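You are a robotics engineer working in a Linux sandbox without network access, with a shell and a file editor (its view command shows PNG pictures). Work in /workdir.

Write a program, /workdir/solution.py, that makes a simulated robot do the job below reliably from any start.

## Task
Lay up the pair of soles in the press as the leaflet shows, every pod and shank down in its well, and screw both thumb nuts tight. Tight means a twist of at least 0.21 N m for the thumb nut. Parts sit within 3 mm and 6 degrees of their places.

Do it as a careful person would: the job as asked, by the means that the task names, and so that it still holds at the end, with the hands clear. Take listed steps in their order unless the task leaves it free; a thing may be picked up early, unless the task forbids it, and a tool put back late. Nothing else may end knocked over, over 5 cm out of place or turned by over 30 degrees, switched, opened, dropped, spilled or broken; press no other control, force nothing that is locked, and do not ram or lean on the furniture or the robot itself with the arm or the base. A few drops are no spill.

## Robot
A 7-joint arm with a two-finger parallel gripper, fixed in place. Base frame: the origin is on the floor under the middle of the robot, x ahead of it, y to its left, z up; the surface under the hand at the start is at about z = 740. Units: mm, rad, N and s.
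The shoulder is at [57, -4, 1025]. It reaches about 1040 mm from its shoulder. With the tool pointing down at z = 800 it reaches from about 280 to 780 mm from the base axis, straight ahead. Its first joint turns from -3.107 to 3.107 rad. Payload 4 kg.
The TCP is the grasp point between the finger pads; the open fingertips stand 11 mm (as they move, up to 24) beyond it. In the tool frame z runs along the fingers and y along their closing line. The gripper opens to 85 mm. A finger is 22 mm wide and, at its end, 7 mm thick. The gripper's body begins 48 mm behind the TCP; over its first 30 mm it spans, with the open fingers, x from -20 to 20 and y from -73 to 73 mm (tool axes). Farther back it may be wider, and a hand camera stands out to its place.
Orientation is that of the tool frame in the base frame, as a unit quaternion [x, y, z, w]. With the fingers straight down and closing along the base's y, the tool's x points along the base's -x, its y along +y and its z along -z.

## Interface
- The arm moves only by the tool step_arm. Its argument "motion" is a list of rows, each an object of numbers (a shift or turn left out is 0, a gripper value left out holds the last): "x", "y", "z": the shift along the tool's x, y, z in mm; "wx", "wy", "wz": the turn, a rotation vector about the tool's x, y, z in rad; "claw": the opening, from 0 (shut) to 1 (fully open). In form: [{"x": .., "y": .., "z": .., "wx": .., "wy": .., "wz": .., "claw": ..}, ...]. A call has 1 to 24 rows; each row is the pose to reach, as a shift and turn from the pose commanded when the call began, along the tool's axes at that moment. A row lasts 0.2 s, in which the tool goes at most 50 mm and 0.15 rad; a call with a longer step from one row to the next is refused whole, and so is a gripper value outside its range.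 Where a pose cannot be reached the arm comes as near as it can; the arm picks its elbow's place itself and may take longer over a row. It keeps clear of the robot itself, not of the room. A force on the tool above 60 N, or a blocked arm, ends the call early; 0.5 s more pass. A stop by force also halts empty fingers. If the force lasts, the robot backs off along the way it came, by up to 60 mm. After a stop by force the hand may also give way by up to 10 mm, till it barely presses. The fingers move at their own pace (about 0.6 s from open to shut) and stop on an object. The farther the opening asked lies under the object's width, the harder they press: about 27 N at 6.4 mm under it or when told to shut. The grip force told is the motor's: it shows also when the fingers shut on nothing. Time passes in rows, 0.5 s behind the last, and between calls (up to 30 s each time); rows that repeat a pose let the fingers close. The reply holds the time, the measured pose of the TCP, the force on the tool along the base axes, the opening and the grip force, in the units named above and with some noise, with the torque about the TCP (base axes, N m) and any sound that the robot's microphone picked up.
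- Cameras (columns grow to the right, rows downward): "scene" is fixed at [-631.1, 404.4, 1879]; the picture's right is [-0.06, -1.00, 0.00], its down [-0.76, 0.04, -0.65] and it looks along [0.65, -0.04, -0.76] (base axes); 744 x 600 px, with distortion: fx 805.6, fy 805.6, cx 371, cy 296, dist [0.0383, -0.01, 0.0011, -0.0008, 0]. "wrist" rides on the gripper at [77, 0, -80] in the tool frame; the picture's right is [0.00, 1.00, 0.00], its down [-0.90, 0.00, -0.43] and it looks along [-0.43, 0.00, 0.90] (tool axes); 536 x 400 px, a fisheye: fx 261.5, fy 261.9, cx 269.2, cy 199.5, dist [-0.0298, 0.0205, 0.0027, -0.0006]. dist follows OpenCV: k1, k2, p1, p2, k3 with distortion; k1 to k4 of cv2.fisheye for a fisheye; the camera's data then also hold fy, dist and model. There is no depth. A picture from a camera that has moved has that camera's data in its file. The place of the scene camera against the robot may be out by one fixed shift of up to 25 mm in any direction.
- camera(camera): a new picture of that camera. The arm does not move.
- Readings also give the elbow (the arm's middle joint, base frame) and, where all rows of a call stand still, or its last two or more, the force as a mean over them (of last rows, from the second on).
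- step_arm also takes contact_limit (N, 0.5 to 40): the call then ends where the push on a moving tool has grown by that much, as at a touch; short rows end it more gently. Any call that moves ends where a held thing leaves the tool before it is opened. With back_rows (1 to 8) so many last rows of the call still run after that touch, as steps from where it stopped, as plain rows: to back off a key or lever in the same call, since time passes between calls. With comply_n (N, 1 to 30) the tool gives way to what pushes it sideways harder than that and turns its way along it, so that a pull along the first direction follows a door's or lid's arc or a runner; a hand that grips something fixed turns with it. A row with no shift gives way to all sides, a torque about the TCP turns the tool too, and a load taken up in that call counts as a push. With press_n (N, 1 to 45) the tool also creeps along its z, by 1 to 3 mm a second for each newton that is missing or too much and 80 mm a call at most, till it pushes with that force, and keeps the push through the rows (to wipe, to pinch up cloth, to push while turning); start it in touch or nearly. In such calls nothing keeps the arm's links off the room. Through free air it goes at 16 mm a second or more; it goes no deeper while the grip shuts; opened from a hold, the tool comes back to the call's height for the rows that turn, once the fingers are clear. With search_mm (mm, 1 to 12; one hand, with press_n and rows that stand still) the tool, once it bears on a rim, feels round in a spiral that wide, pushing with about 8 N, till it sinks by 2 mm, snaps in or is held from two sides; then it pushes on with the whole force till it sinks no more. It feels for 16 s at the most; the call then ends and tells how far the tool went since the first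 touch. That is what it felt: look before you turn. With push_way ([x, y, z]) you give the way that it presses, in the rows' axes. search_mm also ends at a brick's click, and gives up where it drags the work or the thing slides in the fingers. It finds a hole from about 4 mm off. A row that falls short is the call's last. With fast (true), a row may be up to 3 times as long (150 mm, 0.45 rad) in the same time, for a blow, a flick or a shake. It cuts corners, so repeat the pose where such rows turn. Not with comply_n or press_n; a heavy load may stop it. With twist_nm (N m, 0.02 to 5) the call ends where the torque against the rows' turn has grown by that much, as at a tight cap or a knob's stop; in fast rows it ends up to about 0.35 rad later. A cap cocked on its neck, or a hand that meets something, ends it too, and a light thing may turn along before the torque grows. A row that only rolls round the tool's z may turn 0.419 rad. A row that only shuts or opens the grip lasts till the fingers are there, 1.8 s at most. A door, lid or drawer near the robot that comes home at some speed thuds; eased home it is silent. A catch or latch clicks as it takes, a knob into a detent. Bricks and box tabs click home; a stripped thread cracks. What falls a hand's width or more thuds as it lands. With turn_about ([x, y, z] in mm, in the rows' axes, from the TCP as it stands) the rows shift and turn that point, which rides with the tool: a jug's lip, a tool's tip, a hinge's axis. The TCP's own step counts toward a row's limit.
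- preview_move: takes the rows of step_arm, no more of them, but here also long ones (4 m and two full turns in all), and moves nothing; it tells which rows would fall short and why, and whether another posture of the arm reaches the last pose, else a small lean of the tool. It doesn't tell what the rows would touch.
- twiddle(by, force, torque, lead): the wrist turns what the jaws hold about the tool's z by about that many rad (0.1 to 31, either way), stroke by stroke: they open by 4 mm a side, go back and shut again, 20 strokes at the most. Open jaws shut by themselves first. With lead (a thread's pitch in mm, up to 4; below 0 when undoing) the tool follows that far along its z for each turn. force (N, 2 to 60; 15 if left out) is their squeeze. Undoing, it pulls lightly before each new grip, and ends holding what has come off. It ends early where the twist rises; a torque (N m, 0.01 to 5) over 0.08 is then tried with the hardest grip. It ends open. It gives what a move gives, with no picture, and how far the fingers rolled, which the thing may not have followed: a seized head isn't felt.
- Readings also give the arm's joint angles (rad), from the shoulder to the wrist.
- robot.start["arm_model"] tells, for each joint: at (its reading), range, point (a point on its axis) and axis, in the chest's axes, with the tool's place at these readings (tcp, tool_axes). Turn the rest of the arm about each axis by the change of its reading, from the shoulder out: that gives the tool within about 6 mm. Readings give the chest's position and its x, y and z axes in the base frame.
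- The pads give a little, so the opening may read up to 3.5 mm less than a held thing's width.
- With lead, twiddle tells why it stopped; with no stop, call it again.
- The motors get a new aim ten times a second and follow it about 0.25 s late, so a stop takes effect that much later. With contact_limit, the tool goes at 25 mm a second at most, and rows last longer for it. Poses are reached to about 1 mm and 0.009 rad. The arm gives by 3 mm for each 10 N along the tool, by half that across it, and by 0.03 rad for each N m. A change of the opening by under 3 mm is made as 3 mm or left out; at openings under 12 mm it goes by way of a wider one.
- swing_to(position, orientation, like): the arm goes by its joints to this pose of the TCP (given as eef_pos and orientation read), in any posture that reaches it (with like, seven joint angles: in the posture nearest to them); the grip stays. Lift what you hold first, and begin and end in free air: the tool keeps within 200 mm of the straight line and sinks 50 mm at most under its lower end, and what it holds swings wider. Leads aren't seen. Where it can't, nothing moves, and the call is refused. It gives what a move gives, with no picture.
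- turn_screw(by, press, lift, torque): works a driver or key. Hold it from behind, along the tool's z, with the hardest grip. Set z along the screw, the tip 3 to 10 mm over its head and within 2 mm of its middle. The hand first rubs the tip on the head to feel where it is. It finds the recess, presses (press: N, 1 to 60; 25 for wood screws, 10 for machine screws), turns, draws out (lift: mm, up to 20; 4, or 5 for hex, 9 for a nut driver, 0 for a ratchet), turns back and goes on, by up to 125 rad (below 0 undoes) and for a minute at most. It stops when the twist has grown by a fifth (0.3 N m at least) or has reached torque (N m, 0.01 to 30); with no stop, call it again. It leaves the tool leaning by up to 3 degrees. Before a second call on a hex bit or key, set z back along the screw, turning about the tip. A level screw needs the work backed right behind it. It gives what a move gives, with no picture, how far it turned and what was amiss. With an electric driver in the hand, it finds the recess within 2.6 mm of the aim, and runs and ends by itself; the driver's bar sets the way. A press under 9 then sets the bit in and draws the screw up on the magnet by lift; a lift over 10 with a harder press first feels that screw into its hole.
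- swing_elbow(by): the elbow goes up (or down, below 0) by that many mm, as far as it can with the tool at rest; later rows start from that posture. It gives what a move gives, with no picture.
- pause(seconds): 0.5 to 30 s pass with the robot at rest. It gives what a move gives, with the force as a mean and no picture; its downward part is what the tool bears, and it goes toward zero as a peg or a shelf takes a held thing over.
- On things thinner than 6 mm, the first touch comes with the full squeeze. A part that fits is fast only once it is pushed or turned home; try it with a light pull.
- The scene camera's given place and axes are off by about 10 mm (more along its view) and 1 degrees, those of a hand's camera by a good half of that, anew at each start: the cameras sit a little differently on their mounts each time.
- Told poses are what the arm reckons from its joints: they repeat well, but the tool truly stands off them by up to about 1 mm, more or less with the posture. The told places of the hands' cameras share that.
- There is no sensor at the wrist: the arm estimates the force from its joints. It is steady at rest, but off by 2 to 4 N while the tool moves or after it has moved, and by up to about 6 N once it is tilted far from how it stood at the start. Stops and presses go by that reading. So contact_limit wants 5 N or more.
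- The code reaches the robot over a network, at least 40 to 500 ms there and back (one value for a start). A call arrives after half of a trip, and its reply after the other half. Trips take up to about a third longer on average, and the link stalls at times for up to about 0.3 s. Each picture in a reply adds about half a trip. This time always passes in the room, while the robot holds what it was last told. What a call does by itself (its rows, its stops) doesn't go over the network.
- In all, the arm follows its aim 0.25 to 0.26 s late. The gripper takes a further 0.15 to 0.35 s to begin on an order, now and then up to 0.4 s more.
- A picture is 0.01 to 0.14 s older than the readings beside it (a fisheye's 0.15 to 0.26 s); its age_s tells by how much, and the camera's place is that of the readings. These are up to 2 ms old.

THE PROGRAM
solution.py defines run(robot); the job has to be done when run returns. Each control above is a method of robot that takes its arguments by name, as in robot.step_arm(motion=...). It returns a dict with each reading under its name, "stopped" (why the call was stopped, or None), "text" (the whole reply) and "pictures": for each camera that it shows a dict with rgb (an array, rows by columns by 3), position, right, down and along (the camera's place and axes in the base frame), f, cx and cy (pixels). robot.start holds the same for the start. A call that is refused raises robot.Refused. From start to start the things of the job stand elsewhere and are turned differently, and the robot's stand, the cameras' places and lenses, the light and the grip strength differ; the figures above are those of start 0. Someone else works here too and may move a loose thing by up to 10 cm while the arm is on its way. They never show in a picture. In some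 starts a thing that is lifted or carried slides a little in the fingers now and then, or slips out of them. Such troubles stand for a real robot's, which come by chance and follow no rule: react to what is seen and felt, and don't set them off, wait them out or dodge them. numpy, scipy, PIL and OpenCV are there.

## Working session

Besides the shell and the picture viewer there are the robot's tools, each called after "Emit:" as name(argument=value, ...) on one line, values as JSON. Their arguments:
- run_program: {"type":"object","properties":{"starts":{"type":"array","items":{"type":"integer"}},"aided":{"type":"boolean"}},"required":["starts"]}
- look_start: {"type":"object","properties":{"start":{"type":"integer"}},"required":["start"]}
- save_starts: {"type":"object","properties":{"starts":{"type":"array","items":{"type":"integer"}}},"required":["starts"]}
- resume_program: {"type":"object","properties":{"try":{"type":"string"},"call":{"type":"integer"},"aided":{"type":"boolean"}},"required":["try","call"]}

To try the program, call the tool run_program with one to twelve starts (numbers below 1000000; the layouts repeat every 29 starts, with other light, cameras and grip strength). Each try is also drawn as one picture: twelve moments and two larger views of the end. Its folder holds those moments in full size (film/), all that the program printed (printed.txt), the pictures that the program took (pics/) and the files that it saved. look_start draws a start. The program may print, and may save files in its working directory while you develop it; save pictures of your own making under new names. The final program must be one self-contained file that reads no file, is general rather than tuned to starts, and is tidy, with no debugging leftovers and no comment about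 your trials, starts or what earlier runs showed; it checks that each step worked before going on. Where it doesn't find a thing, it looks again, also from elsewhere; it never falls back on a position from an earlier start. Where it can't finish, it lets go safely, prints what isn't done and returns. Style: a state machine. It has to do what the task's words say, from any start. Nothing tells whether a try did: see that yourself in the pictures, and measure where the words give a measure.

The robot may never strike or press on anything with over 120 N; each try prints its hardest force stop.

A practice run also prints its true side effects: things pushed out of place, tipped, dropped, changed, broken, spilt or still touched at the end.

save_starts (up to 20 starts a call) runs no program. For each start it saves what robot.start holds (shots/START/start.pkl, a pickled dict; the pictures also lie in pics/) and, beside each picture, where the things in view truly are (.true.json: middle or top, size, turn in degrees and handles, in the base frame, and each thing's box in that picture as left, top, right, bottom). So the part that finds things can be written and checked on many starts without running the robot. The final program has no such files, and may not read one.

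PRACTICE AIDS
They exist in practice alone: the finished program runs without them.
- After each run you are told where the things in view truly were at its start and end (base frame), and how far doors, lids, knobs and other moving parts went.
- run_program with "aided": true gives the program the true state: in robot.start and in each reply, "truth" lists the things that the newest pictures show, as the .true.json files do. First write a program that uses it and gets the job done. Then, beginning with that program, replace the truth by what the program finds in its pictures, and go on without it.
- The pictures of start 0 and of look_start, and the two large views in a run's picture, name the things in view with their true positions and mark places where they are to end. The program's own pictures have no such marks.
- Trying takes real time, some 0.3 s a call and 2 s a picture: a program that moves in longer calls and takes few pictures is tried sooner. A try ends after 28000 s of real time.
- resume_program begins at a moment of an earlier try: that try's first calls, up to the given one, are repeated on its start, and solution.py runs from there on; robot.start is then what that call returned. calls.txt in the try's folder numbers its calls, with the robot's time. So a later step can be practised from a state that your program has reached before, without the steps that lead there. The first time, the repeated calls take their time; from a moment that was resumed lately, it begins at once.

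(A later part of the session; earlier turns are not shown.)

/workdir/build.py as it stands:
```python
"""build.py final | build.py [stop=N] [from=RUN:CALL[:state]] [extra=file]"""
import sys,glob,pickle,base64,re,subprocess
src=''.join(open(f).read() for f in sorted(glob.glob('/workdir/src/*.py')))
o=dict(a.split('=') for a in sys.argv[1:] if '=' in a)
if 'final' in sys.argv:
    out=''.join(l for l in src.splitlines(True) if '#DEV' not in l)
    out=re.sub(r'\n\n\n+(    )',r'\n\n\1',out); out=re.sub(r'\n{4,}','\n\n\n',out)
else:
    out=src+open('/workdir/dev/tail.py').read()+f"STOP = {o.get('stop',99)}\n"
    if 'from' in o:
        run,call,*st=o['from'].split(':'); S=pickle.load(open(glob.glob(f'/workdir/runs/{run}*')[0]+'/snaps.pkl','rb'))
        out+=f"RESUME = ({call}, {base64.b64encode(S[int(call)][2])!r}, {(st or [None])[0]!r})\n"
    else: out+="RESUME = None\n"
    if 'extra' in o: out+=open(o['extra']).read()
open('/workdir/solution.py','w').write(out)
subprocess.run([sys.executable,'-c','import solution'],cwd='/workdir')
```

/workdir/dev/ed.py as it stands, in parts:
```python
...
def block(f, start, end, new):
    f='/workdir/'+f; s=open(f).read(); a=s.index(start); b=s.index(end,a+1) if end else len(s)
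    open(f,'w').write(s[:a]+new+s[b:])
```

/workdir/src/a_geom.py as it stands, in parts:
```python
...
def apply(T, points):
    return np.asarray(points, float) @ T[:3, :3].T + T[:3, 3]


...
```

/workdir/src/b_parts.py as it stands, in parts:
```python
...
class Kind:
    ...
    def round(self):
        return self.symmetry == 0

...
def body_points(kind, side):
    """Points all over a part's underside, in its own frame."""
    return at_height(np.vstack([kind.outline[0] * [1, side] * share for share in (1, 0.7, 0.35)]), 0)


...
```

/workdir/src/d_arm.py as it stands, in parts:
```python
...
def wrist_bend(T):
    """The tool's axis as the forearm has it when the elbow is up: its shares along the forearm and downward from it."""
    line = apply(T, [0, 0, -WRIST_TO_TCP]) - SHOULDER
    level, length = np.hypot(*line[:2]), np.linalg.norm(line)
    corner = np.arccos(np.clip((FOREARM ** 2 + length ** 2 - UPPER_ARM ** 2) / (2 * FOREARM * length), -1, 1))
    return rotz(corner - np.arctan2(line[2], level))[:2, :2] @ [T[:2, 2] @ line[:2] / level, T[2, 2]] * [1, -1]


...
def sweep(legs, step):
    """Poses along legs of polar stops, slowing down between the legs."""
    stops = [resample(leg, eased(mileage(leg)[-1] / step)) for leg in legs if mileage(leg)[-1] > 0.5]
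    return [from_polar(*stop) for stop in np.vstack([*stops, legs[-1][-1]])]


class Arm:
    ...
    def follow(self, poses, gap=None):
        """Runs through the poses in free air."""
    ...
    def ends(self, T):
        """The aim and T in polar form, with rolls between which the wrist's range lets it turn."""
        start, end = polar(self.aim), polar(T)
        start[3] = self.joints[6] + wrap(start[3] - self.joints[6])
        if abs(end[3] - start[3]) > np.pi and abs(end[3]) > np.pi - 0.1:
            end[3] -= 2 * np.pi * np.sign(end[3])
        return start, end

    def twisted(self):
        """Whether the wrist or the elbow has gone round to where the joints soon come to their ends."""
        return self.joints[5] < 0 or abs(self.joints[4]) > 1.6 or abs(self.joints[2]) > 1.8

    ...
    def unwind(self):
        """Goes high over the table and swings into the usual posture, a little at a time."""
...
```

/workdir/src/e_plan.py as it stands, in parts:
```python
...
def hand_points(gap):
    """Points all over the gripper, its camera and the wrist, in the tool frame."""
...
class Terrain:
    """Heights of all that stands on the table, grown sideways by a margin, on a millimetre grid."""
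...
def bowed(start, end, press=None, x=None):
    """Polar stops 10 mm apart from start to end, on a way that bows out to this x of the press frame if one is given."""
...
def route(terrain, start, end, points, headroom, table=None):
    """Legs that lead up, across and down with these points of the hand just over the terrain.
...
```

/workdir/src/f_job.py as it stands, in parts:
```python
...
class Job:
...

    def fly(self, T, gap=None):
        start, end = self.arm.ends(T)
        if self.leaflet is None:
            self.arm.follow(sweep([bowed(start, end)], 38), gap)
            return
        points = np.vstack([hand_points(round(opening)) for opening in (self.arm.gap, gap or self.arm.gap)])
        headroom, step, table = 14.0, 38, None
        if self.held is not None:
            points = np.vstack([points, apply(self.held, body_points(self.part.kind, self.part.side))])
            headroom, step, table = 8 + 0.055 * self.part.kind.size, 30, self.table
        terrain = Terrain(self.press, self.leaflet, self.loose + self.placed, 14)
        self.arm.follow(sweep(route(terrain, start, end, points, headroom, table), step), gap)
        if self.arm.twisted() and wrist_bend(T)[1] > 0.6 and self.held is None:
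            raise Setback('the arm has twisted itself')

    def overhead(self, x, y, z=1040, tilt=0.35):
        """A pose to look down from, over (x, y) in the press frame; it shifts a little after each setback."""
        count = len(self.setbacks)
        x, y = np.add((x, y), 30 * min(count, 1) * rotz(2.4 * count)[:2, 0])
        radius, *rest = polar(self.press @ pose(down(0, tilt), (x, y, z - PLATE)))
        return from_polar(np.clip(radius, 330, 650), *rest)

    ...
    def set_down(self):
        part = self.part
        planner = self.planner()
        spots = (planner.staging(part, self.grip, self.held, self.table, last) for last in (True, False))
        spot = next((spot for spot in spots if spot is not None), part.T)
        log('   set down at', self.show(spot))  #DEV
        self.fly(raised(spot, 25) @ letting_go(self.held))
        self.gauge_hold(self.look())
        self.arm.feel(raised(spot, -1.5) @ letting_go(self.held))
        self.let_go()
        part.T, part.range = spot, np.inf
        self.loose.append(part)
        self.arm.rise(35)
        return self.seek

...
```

```bash
cd /workdir && python - <<'E'
from dev.ed import *
block('src/f_job.py', "    def fly(self, T, gap=None):", "    def overhead(", '''    def way(self, T, gap):
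        """Poses that lead to T clear of all that is known to stand on the table."""
        start, end = self.arm.ends(T)
        if self.leaflet is None:
            return sweep([bowed(start, end)], 38)
        points = np.vstack([hand_points(round(opening)) for opening in (self.arm.gap, gap or self.arm.gap)])
        headroom, step, table = 14.0, 38, None
        if self.held is not None:
            points = np.vstack([points, apply(self.held, body_points(self.part.kind, self.part.side))])
            headroom, step, table = 8 + 0.055 * self.part.kind.size, 30, self.table
        terrain = Terrain(self.press, self.leaflet, self.loose + self.placed, 14)
        return sweep(route(terrain, start, end, points, headroom, table), step)

    def fly(self, T, gap=None):
        self.arm.follow(self.way(T, gap), gap)
        if self.arm.twisted() and wrist_bend(T)[1] > 0.6 and self.held is None:
            self.arm.unwind()
            self.arm.follow(self.way(T, gap))

''')
sub('src/f_job.py', """        part = self.part
        if self.table is None:
            return self.find_press if self.leaflet is None else self.survey
        if self.held is not None and not""", """        part = self.part
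        if self.held is not None and not""",
"""        if self.held is not None:
            return self.set_down
        if part is None:
""", """        if self.held is not None:
            return self.set_down
        if self.leaflet is None:
            return self.find_press
        if part is None:
""")
sub('src/d_arm.py', '''"""Whether the wrist or the elbow has gone round to where the joints soon come to their ends."""
        return self.joints[5] < 0 or abs(self.joints[4]) > 1.6 or abs(self.joints[2]) > 1.8''',
'''"""Whether the shoulder, the elbow or the wrist has gone round to where the joints soon come to their ends."""
        return self.joints[1] < -0.5 or abs(self.joints[2]) > 1.8 or abs(self.joints[4]) > 1.6 or self.joints[5] < 0''')
E
sed -n '/def recover/,/def withdraw/p' src/f_job.py; python build.py stop=3
```

```text
    def recover(self):
        """Gets the hand empty and clear, then goes on by looking."""
        part = self.part
        if self.held is not None and not self.gripping():
            lost, self.held = self.arm.T @ self.held, None
            log('   lost at', self.show(lost), self.arm.gap)  #DEV
            part.T = flat(*lost[:2, 3], TABLE, yaw_of(lost))
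            self.loose.append(part)
        if self.held is None:
            self.withdraw()
        if self.arm.twisted() or self.setbacks[-2:] == [FELL_SHORT] * 2:
            self.arm.unwind()
        if self.held is not None:
            return self.set_down
        if self.leaflet is None:
            return self.find_press
        if part is None:
            return self.survey if self.todo else self.tighten
        part.missed = True
        return self.hunt

    def withdraw(self):
```

Emit:
run_program(starts=[132,112], aided=true)

```text
start 132: the program ran to its end; ended at 172 s after 77 calls; force stops 0; side effects: none; picture: runs/041_start132/film.png
truly, at the start (base frame, mm): left outsole middle [610.0, 201.0, 744.0], turned -88.0 degrees; left midsole middle [605.0, -323.0, 748.0], turned -92.0 degrees; left press board middle [673.0, 469.0, 752.0], turned -61.0 degrees; yellow heel pod middle [513.0, 298.0, 745.0], turned 5.0 degrees; red ball pod middle [488.0, 532.0, 745.0], turned 49.0 degrees; green small pod middle [460.0, 410.0, 745.0], turned 171.0 degrees; green small pod middle [436.0, 347.0, 745.0], turned -142.0 degrees; white arch shank middle [426.0, 285.0, 745.0], turned -30.0 degrees; right outsole middle [605.0, -214.0, 744.0], turned -94.0 degrees; right midsole middle [771.0, 305.0, 748.0], turned 86.0 degrees; right press board middle [746.0, -483.0, 752.0], turned -123.0 degrees; yellow heel pod middle [450.0, -283.0, 745.0], turned 71.0 degrees; red ball pod middle [464.0, -434.0, 745.0], turned -64.0 degrees; green small pod middle [414.0, -177.0, 745.0], turned 92.0 degrees; green small pod middle [371.0, -292.0, 745.0], turned -127.0 degrees; white arch shank middle [505.0, -501.0, 745.0], turned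 -179.0 degrees
truly, at the end (base frame, mm): left outsole middle [604.0, 50.0, 756.0], turned -91.0 degrees; left midsole middle [604.0, 51.0, 769.0], turned -90.0 degrees; left press board middle [673.0, 469.0, 752.0], turned -61.0 degrees; yellow heel pod middle [513.0, 298.0, 745.0], turned 5.0 degrees; red ball pod middle [488.0, 532.0, 745.0], turned 49.0 degrees; green small pod middle [460.0, 410.0, 745.0], turned 171.0 degrees; green small pod middle [436.0, 347.0, 745.0], turned -142.0 degrees; white arch shank middle [426.0, 285.0, 745.0], turned -30.0 degrees; right outsole middle [604.0, -59.0, 756.0], turned -90.0 degrees; right midsole middle [771.0, 305.0, 748.0], turned 86.0 degrees; right press board middle [746.0, -483.0, 752.0], turned -123.0 degrees; yellow heel pod middle [450.0, -283.0, 745.0], turned 71.0 degrees; red ball pod middle [464.0, -434.0, 745.0], turned -64.0 degrees; green small pod middle [414.0, -177.0, 745.0], turned 92.0 degrees; green small pod middle [371.0, -292.0, 745.0], turned -127.0 degrees; white arch shank middle [505.0, -501.0, 745.0], turned -179.0 degrees

start 112: the program ran to its end; ended at 158 s after 77 calls; force stops 0; side effects: none; picture: runs/041_start112/film.png
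truly, at the start (base frame, mm): left outsole middle [573.0, 312.0, 744.0], turned -93.0 degrees; left midsole middle [493.0, -220.0, 748.0], turned -90.0 degrees; left press board middle [403.0, 591.0, 752.0], turned 174.0 degrees; yellow heel pod middle [336.0, 328.0, 745.0], turned -88.0 degrees; red ball pod middle [311.0, 596.0, 745.0], turned 158.0 degrees; green small pod middle [269.0, 93.0, 745.0], turned 169.0 degrees; green small pod middle [299.0, 470.0, 745.0], turned -33.0 degrees; white arch shank middle [407.0, 260.0, 745.0], turned -30.0 degrees; right outsole middle [626.0, -108.0, 744.0], turned -83.0 degrees; right midsole middle [520.0, 417.0, 748.0], turned -92.0 degrees; right press board middle [515.0, -348.0, 752.0], turned 96.0 degrees; yellow heel pod middle [380.0, -445.0, 745.0], turned -103.0 degrees; red ball pod middle [396.0, -115.0, 745.0], turned 55.0 degrees; green small pod middle [361.0, 64.0, 745.0], turned 94.0 degrees; green small pod middle [267.0, -341.0, 745.0], turned 174.0 degrees; white arch shank middle [333.0, -323.0, 745.0], turned -61.0 degrees
truly, at the end (base frame, mm): left outsole middle [504.0, 149.0, 756.0], turned -90.0 degrees; left midsole middle [504.0, 150.0, 769.0], turned -90.0 degrees; left press board middle [403.0, 591.0, 752.0], turned 174.0 degrees; yellow heel pod middle [336.0, 328.0, 745.0], turned -88.0 degrees; red ball pod middle [311.0, 596.0, 745.0], turned 158.0 degrees; green small pod middle [269.0, 93.0, 745.0], turned 169.0 degrees; green small pod middle [299.0, 470.0, 745.0], turned -33.0 degrees; white arch shank middle [407.0, 260.0, 745.0], turned -30.0 degrees; right outsole middle [504.0, 40.0, 756.0], turned -90.0 degrees; right midsole middle [520.0, 417.0, 748.0], turned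 -92.0 degrees; right press board middle [515.0, -348.0, 752.0], turned 96.0 degrees; yellow heel pod middle [380.0, -445.0, 745.0], turned -103.0 degrees; red ball pod middle [396.0, -115.0, 745.0], turned 55.0 degrees; green small pod middle [361.0, 64.0, 745.0], turned 94.0 degrees; green small pod middle [267.0, -341.0, 745.0], turned 174.0 degrees; white arch shank middle [333.0, -323.0, 745.0], turned -61.0 degrees
```

```bash
cd /workdir && for d in runs/041*; do echo $d; grep -v "confirm\|goal\|in hand\|^chest" $d/log.txt | cut -c1-170 | head -30; done
```

```text
runs/041_start112
  0    unwind from [ 470.33    0.38 1149.9    -0.      0.35    0.  ] [ 2.63 -0.16  2.14  1.49  0.17  1.22 -0.11]
  0    unwound [ 465.93    0.38 1188.3    -0.      0.44   -0.01] [ 2.23 -0.13  1.71  1.47  0.19  1.22 -0.13]
  0    unwound [ 465.09    0.39 1209.2     0.      0.48   -0.04] [ 1.9  -0.02  1.47  1.45  0.08  1.22 -0.04]
  0    unwound [ 469.9     0.41 1209.8     0.01    0.49   -0.09] [ 1.57  0.01  1.13  1.45  0.09  1.2  -0.07]
  0    unwound [ 480.12    0.41 1192.3     0.02    0.45   -0.1 ] [ 1.1   0.07  0.67  1.43  0.07  1.2  -0.05]
  0    unwound [ 492.14    0.41 1164.      0.01    0.39   -0.08] [ 0.76  0.14  0.36  1.41  0.03  1.2  -0.02]
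  0    unwound [ 501.78    0.39 1136.7    -0.      0.34    0.  ] [ 0.38  0.2  -0.01  1.4  -0.    1.2   0.  ]
  6 press [504.15  93.98 752.  ] -0.08 miss 0.98 told [ 76.77   0.12 -80.25]
  7 leaflet [224.9 118.2 -12.    0.    0.    1.6]
 12 missing [] 19
 12 == outsole (left) [ 68.6 218.2 -12.    0.    0.   -2.9] r 600.53
 15    shut 51.6 37.3 moved [-0.12 -1.05 -2.44] 0.76 1. [-0.65 -4.52] J [ 0.74 -1.21]
 16    seat 0.15 [-0.36  0.69  0.15  0.11 -0.05  0.05] [0.5 0.9 3.2]
 17    lies [-0.15 -0.83  0.   -0.19] 1. 0.97
 17 == outsole (right) [ 122.2 -203.   -12.     0.     0.     7.3] r 576.51
 20    shut 51.3 37.1 moved [-1.54 -1.71  2.06] 0.78 0.98 [-0.44 -4.42] J [ 0.62 -0.18]
 21    seat 0.04 [ 0.5   0.13  0.04 -0.06 -0.2  -0.03] [0.4 1.8 2.6]
 22    lies [0.27 0.38 0.   0.16] 1. 0.91
 22 == midsole (left) [ -10.4 -314.9  -12.     0.     0.     0.4] r 486.4
 25    shut 53.6 38.9 moved [-1.72 -2.11 -3.67] 0.88 1. [-0.55 -0.65] J [ 0.43 -0.12]
 26    seat 0.11 [ 0.4   0.02  0.11 -0.02 -0.02  0.33] [-2.3 -0.5  7.4]
 27    lies [-0.28 -0.15  0.    0.24] 1. 0.98
runs/041_start132
  6 press [605.2   -5.14 752.  ] -0.07 miss 0.95 told [ 77.05  -0.27 -80.11]
  7 leaflet [189.6 -39.4 -12.    0.    0.    3.1]
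 10    unwind from [ 470.43    0.83 1150.3    -0.83    0.35   -0.  ] [-1.42 -0.9  -1.07  1.31 -0.93  1.77 -0.04]
 10    unwound [ 470.43    0.83 1150.3    -0.83    0.35   -0.  ] [-1.42 -0.9  -1.07  1.31 -0.93  1.77 -0.04]
 10    unwound [ 470.43    0.83 1150.3    -0.83    0.35   -0.  ] [-1.42 -0.9  -1.07  1.31 -0.93  1.77 -0.04]
 10    unwound [ 470.43    0.83 1150.3    -0.83    0.35   -0.  ] [-1.42 -0.9  -1.07  1.31 -0.93  1.77 -0.04]
 10    unwound [ 393.6     0.72 1292.1    -0.33    0.53    0.28] [ 0.07 -0.17 -0.36  1.37 -0.31  1.4  -0.02]
 10    unwound [ 450.27    0.74 1222.7    -0.16    0.44    0.18] [ 0.34  0.02 -0.29  1.38 -0.15  1.3  -0.01]
 10    unwound [ 501.55    0.84 1136.4    -0.      0.34    0.  ] [ 0.81  0.2  -0.03  1.4   0.01  1.2  -0.01]
 12 missing [] 19
 12 == outsole (left) [  5.8 207.1 -12.    0.    0.    2.1] r 587.14
 15    shut 52.1 33.4 moved [ 0.94  0.8  -0.6 ] 0.62 0.97 [-0.67 -4.29] J [ 0.53 -0.45]
 16    seat -0. [ 0.21  0.38 -0.    0.34  0.11 -0.23] [-1.   0.   2.7]
 17    lies [ 0.02  0.21  0.   -0.39] 1. 0.95
 17 == outsole (right) [   1.2 -208.9  -12.     0.     0.    -4.1] r 586.59
 20    shut 52.1 33.4 moved [-0.23 -0.74  0.21] 0.72 0.98 [-0.54 -4.23] J [0.53 0.34]
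 21    seat -0.21 [ 0.01  0.39 -0.21 -0.13  0.03  0.14] [-2.   0.8  5.1]
 22    lies [-0.19  0.53  0.    0.07] 1. 0.95
 22 == midsole (left) [   1.1 -318.6  -12.     0.     0.    -1.9] r 634.67
 25    shut 53.5 34.9 moved [-1.06 -0.39 -3.01] 0.77 1. [-0.45 -0.67] J [0.67 0.58]
 26    seat -0.03 [ 0.54  0.1  -0.03 -0.05 -0.05  0.21] [-1.9  0.6  7.4]
 27    lies [0.37 0.59 0.   0.11] 1. 0.96
```

```bash
cd /workdir && python build.py final && wc -l solution.py && awk 'length>124' solution.py | wc -l && python -c "import solution; print('ok')" && sed -n 1,330p solution.py
```

```text
1686 solution.py
0
ok
"""Lays up a pair of soles in a pin press and screws the press down.

Lengths are in mm, angles in rad; poses are 4 x 4 matrices in the base frame unless said otherwise.
A part's frame lies in the middle of its underside, with x along it (on a sole toward the toe).
The press frame lies in the middle of the plate's top, with x toward the toes and y to the left.
"""
import re
from contextlib import suppress
from dataclasses import dataclass, field, replace
from functools import cache
from itertools import product

import cv2
import numpy as np
from scipy.interpolate import CubicSpline
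from scipy.ndimage import gaussian_filter1d, maximum_filter
from scipy.spatial.transform import Rotation


# ---------------------------------------------------------------- geometry

FLIP = np.diag([1.0, -1.0, -1.0])


def rotv(v):
    return Rotation.from_rotvec(np.asarray(v, float)).as_matrix()


def rotz(angle):
    c, s = np.cos(angle), np.sin(angle)
    return np.array([[c, -s, 0], [s, c, 0], [0, 0, 1.0]])


def logr(R):
    return Rotation.from_matrix(R).as_rotvec()


def wrap(angle):
    return (angle + np.pi) % (2 * np.pi) - np.pi


def ramp(x, low, high):
    return np.clip((x - low) / (high - low), 0, 1)


def pose(R=None, p=(0, 0, 0)):
    T = np.eye(4)
    if R is not None:
        T[:3, :3] = R
    T[:3, 3] = p
    return T


def flat(x, y, z, yaw=0.0):
    return pose(rotz(yaw), (x, y, z))


def nudge(step):
    return pose(rotv(step[3:6]), step[:3])


def step_of(T):
    return np.r_[T[:3, 3], logr(T[:3, :3])]


def inv(T):
    return pose(T[:3, :3].T, -T[:3, :3].T @ T[:3, 3])


def apply(T, points):
    return np.asarray(points, float) @ T[:3, :3].T + T[:3, 3]


def at_height(points, z):
    return np.c_[points, np.full(len(points), z)]


def raised(T, by):
    return flat(0, 0, by) @ T


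def yaw_of(T):
    return np.arctan2(T[1, 0], T[0, 0])


def heading_of(tool):
    """The heading of a tool pose, told by its closing line, which stays about level."""
    return np.arctan2(tool[0, 1], -tool[1, 1])


def lean_of(T):
    return np.arccos(np.clip(T[2, 2], -1, 1))


def apart(A, B):
    """Distance between two poses as seen from above."""
    return np.linalg.norm(A[:2, 3] - B[:2, 3])


def down(heading, tilt=0.0, lean=0.0):
    """Tool axes with the fingers down, the camera toward the heading and the tips tilted that way."""
    return Rotation.from_euler('ZYX', (heading, -tilt, lean)).as_matrix() @ FLIP


# ---------------------------------------------------------------- the press and its parts

TABLE, PLATE = 740.0, 752.0
LEFT, RIGHT = 1, -1
SOLE_Y = 55.1
STUD_X, STUD_Y, STUD_TOP = -7.8, 119.3, 78.0
PINS = [(-112.0, 55.9), (-65.8, 21.3), (-66.1, 91.8), (35.6, 99.1), (57.9, 11.0), (112.0, 45.5)]
PIN_TOP = 34.0
PITCH, THREAD = 1.25, 7.5
LEAD = PITCH / (2 * np.pi)
PRINTED = np.array([
    (-104.9, -1.2), (-100.5, -15.7), (-87.9, -24.4), (-72.8, -27.3), (-57.4, -26.0), (-42.4, -22.6), (-27.4, -18.9),
    (-12.1, -17.1), (3.2, -19.0), (17.8, -24.1), (31.8, -30.6), (46.4, -35.6), (61.8, -37.2), (77.1, -35.4),
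    (91.2, -29.6), (102.1, -18.7), (104.7, -3.7), (99.7, 10.7), (89.0, 21.7), (75.6, 29.3), (61.0, 34.4),
    (45.8, 36.8), (30.4, 36.8), (15.0, 35.0), (-0.2, 32.4), (-15.5, 30.2), (-30.9, 29.1), (-46.4, 29.5),
    (-61.8, 30.0), (-77.3, 29.3), (-91.8, 24.6), (-102.7, 14.0)])
WALL, RIM, LINE = range(3)


def sole(grow, n=120, y=0.0, side=LEFT):
    """Points and outward normals of the outline printed on the plate, grown by so much."""
    count = len(PRINTED)
    curve = CubicSpline(np.arange(count + 1), np.vstack([PRINTED, PRINTED[:1]]), bc_type='periodic')
    t = np.linspace(0, count, n, endpoint=False)
    along = curve(t, 1)
    normals = np.c_[along[:, 1], -along[:, 0]] / np.linalg.norm(along, axis=1)[:, None]
    return (curve(t) + grow * normals + [0, y]) * [1, side], normals * [1, side]


def circle(x, y, radius, n=36):
    angles = np.linspace(0, 2 * np.pi, n, endpoint=False)
    normals = np.c_[np.cos(angles), np.sin(angles)]
    return [x, y] + radius * normals, normals


def segment(a, b, n):
    along = np.subtract(b, a) / np.linalg.norm(np.subtract(b, a))
    return np.linspace(a, b, n), np.tile([along[1], -along[0]], (n, 1))


def rectangle(x, y, length, width, nx, ny, corner=2.5):
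    a, b = length / 2, width / 2
    sides = [segment((corner - a, -b), (a - corner, -b), nx), segment((a, corner - b), (a, b - corner), ny),
             segment((a - corner, b), (corner - a, b), nx), segment((-a, b - corner), (-a, corner - b), ny)]
    return np.vstack([points for points, _ in sides]) + [x, y], np.vstack([normals for _, normals in sides])


class Shape:
    """The edges that a picture shows of a thing, from (curve, sort, height, drop) entries.

    A WALL is the silhouette, which lies lower by its drop where it faces the camera;
    a RIM borders a darker hollow; a LINE is thin and dark.
    """

    def __init__(self, colour, curves, side=LEFT):
        counts = [len(curve[0]) for curve, *_ in curves]
        self.colour = colour
        self.sort, heights, self.drop = (np.repeat([entry[k] for entry in curves], counts) for k in (1, 2, 3))
        self.points = np.c_[np.vstack([curve[0] for curve, *_ in curves]) * [1, side], heights]
        self.normals = np.c_[np.vstack([curve[1] for curve, *_ in curves]) * [1, side], np.zeros(len(heights))]


@dataclass(eq=False)
class Kind:
    """A kind of part, drawn as its left-hand version."""
    name: str
    colour: str
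    height: float
    outline: tuple
    wall: tuple
    marks: list = field(default_factory=list)
    relief: list = field(default_factory=list)
    symmetry: int = 1

    @property
    def round(self):
        return self.symmetry == 0

    @property
    def sided(self):
        return self.symmetry == 1

    @property
    def size(self):
        return float(np.abs(self.outline[0]).max())

    def turns(self):
        """The turns that leave it looking the same."""
        return [flat(0, 0, 0, angle) for angle in np.linspace(0, 2 * np.pi, self.symmetry or 24, endpoint=False)]

    def nearest(self, T, to):
        return min((T @ turn for turn in self.turns()), key=lambda turned: abs(yaw_of(inv(to) @ turned)))

    def shape(self, side=LEFT, marked=True):
        return Shape(self.colour, [(self.outline, WALL, *self.wall)] + self.marks * marked, side)


def body_points(kind, side):
    """Points all over a part's underside, in its own frame."""
    return at_height(np.vstack([kind.outline[0] * [1, side] * share for share in (1, 0.7, 0.35)]), 0)


def pod(name, colour, radius):
    rings = [(circle(0, 0, share * radius, 24), LINE, 10, 0) for share in (0.68, 0.34)]
    return Kind(name, colour, 10, circle(0, 0, radius - 0.15), (8.8, 7.8), rings, symmetry=0)


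HEEL_WELL, SHANK_WELL, BALL_WELL = (-73.1, 1.0), (-12.1, 6.0), (47.9, -16.0)
SMALL_WELLS = [(42.9, 19.0), (82.9, -7.0)]
WELL_DEPTH = 10.4
WELLS = [circle(*HEEL_WELL, 19.8), rectangle(*SHANK_WELL, 61.3, 19.6, 16, 5), circle(*BALL_WELL, 13.75),
         *(circle(*well, 11.2) for well in SMALL_WELLS)]
PLATE_OUTLINE = rectangle(0, 0, 247, 270, 2, 2, 0)
HANDLE, HANDLE_TOP = (-7.5, 5.3, 68.0, 33.0), 25.0

OUTSOLE = Kind('outsole', 'dark', 8, sole(1.6), (8, 6))
MIDSOLE = Kind('midsole', 'blue', 17, sole(1.75), (17, 16.2), [(well, RIM, 17, 0) for well in WELLS],
               [(well, 17 - WELL_DEPTH) for well in WELLS])
BOARD = Kind('press board', 'wood', 9, sole(1.8), (9, 7), relief=[(rectangle(*HANDLE, 2, 2, 0), HANDLE_TOP)])
SHANK = Kind('shank', 'white', 10, rectangle(0, 0, 59.6, 17.8, 16, 6), (10, 0),
             [(segment((-22, y), (22, y), 10), LINE, 10, 0) for y in (-4, 0, 4)], symmetry=2)
HEEL_POD = pod('yellow heel pod', 'yellow', 19.0)
BALL_POD = pod('red ball pod', 'red', 13.0)
SMALL_POD = pod('green small pod', 'green', 10.5)
BAR = Kind('bar', 'red', 10, rectangle(0, 0, 270, 28, 28, 12), (10, 8),
           [(circle(x, 0, 4.6, 16), RIM, 10, 0) for x in (-STUD_Y, STUD_Y)], symmetry=2)
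NUT = Kind('thumb nut', 'dark or brass', 15, circle(0, 0, 14.85, 48), (14.4, 9), [(circle(0, 0, 4, 20), RIM, 15, 0)],
           symmetry=0)
KNOB_MIDDLE = 9.9
UPTURNED = pose(FLIP, (0, 0, NUT.height))
PRINT = Shape('print', [(sole(0, 140, SOLE_Y, side), LINE, 0, 0) for side in (LEFT, RIGHT)])
PODS = (HEEL_POD, BALL_POD, SMALL_POD)
INSERTS = (SHANK, *PODS)
LEAFLET_WIDTH = 430.0
LEAFLET_FOOT = Shape('white', [(segment((0, LEAFLET_WIDTH / 2), (0, -LEAFLET_WIDTH / 2), 44), WALL, 0, 0)])


@dataclass(eq=False)
class Part:
    kind: Kind
    side: int
    T: np.ndarray
    range: float = np.inf
    missed: bool = False

    @property
    def astray(self):
        """Whether it lies on something else than the table."""
        return abs(self.T[2, 3] - TABLE) > 0.5 or lean_of(self.T) > 0.01


@dataclass(eq=False)
class Step:
    """One part to put in, and its place in the press frame."""
    kind: Kind
    side: int
    place: np.ndarray

    def __str__(self):
        return self.kind.name if self.kind is BAR else f'{self.kind.name} ({"left" if self.side == LEFT else "right"})'


def leaflet_steps():
    def pair(kind, z, x=0.0, y=0.0):
        return [Step(kind, side, flat(x, side * (SOLE_Y + y), z)) for side in (LEFT, RIGHT)]

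    stack = OUTSOLE.height + MIDSOLE.height
    floor = stack - WELL_DEPTH
    return [*pair(OUTSOLE, 0), *pair(MIDSOLE, OUTSOLE.height),
            *pair(SHANK, floor, *SHANK_WELL), *pair(HEEL_POD, floor, *HEEL_WELL), *pair(BALL_POD, floor, *BALL_WELL),
            *pair(SMALL_POD, floor, *SMALL_WELLS[0]), *pair(SMALL_POD, floor, *SMALL_WELLS[1]), *pair(BOARD, stack),
            Step(BAR, LEFT, flat(STUD_X, 0, stack + HANDLE_TOP, np.pi / 2)),
            *pair(NUT, stack + HANDLE_TOP + BAR.height, STUD_X, STUD_Y - SOLE_Y)]


# ---------------------------------------------------------------- vision

DIRECTIONS = 24


def tip_reach(gap):
    """How far the fingertips stand beyond the TCP at this opening."""
    return np.sqrt(57.5 ** 2 - (min(gap, 85) / 2 - 5.5) ** 2) - 33.0


def hand_blocks(gap):
    """One half of the gripper as (half thickness along x, convex profile in y and z) in the tool frame."""
    y, tip = gap / 2, tip_reach(gap)
    return [(11.0, [(y, tip), (y + 7.8, tip), (y + 9.5, tip - 20), (y + 13, tip - 38), (y, tip - 38)]),
            (13.5, [(y + 2, tip - 38), (y + 13, tip - 38), (y + 31, tip - 48), (y + 32, tip - 58), (y + 2, tip - 52)]),
            (13.5, [(y + 32, tip - 50), (y + 19, tip - 50), (30, -90), (y / 4 + 61, -90)]),
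            (19.5, [(y + 2, tip - 43), (y + 8, tip - 39), (y + 14, tip - 46), (18, -80), (7, -75)]),
            (18.0, [(0, -53), (18, -53), (38, -75), (0, -90)]),
            (30.0, [(0, -72), (30, -72), (38, -90), (0, -90)])]


def sample(image, uv, how=cv2.INTER_LINEAR):
    return cv2.remap(image, *np.moveaxis(uv.astype(np.float32), -1, 0).copy(), how)


def camera_pose(picture):
    U, _, V = np.linalg.svd(np.array([picture['right'], picture['down'], picture['along']], float).T)
    return pose(U @ V, picture['position'])


def table_colour(picture):
    """The commonest bright colour in a picture of the table; it serves as white."""
    logs = np.log(cv2.GaussianBlur(picture['rgb'][:230].astype(np.float32), (0, 0), 1.5) + 4)
    a, b, light = logs[..., 0] - logs[..., 1], logs[..., 2] - logs[..., 1], logs.mean(2)
    lit = light > np.percentile(light, 90) - 0.6
    counts, edges_a, edges_b = np.histogram2d(a[lit], b[lit], bins=60, range=[[-0.2, 0.4], [-0.45, 0.15]])
    i, j = np.unravel_index(cv2.GaussianBlur(counts, (0, 0), 1.5).argmax(), counts.shape)
    near = lit & (np.hypot(a - edges_a[i], b - edges_b[j]) < 0.04)
    return np.exp([np.median(a[near]), 0, np.median(b[near])])


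class Fisheye:
    def __init__(self, picture):
        self.focal = np.array([picture['f'], picture['fy']])
        self.centre = np.array([picture['cx'], picture['cy']])
        self.terms = np.r_[picture['dist'][3::-1], 1.0]

    def project(self, points):
        radius = np.hypot(points[..., 0], points[..., 1]) + 1e-9
        angle = np.arctan2(radius, points[..., 2])
        gain = angle * np.polyval(self.terms, angle ** 2) / radius
```

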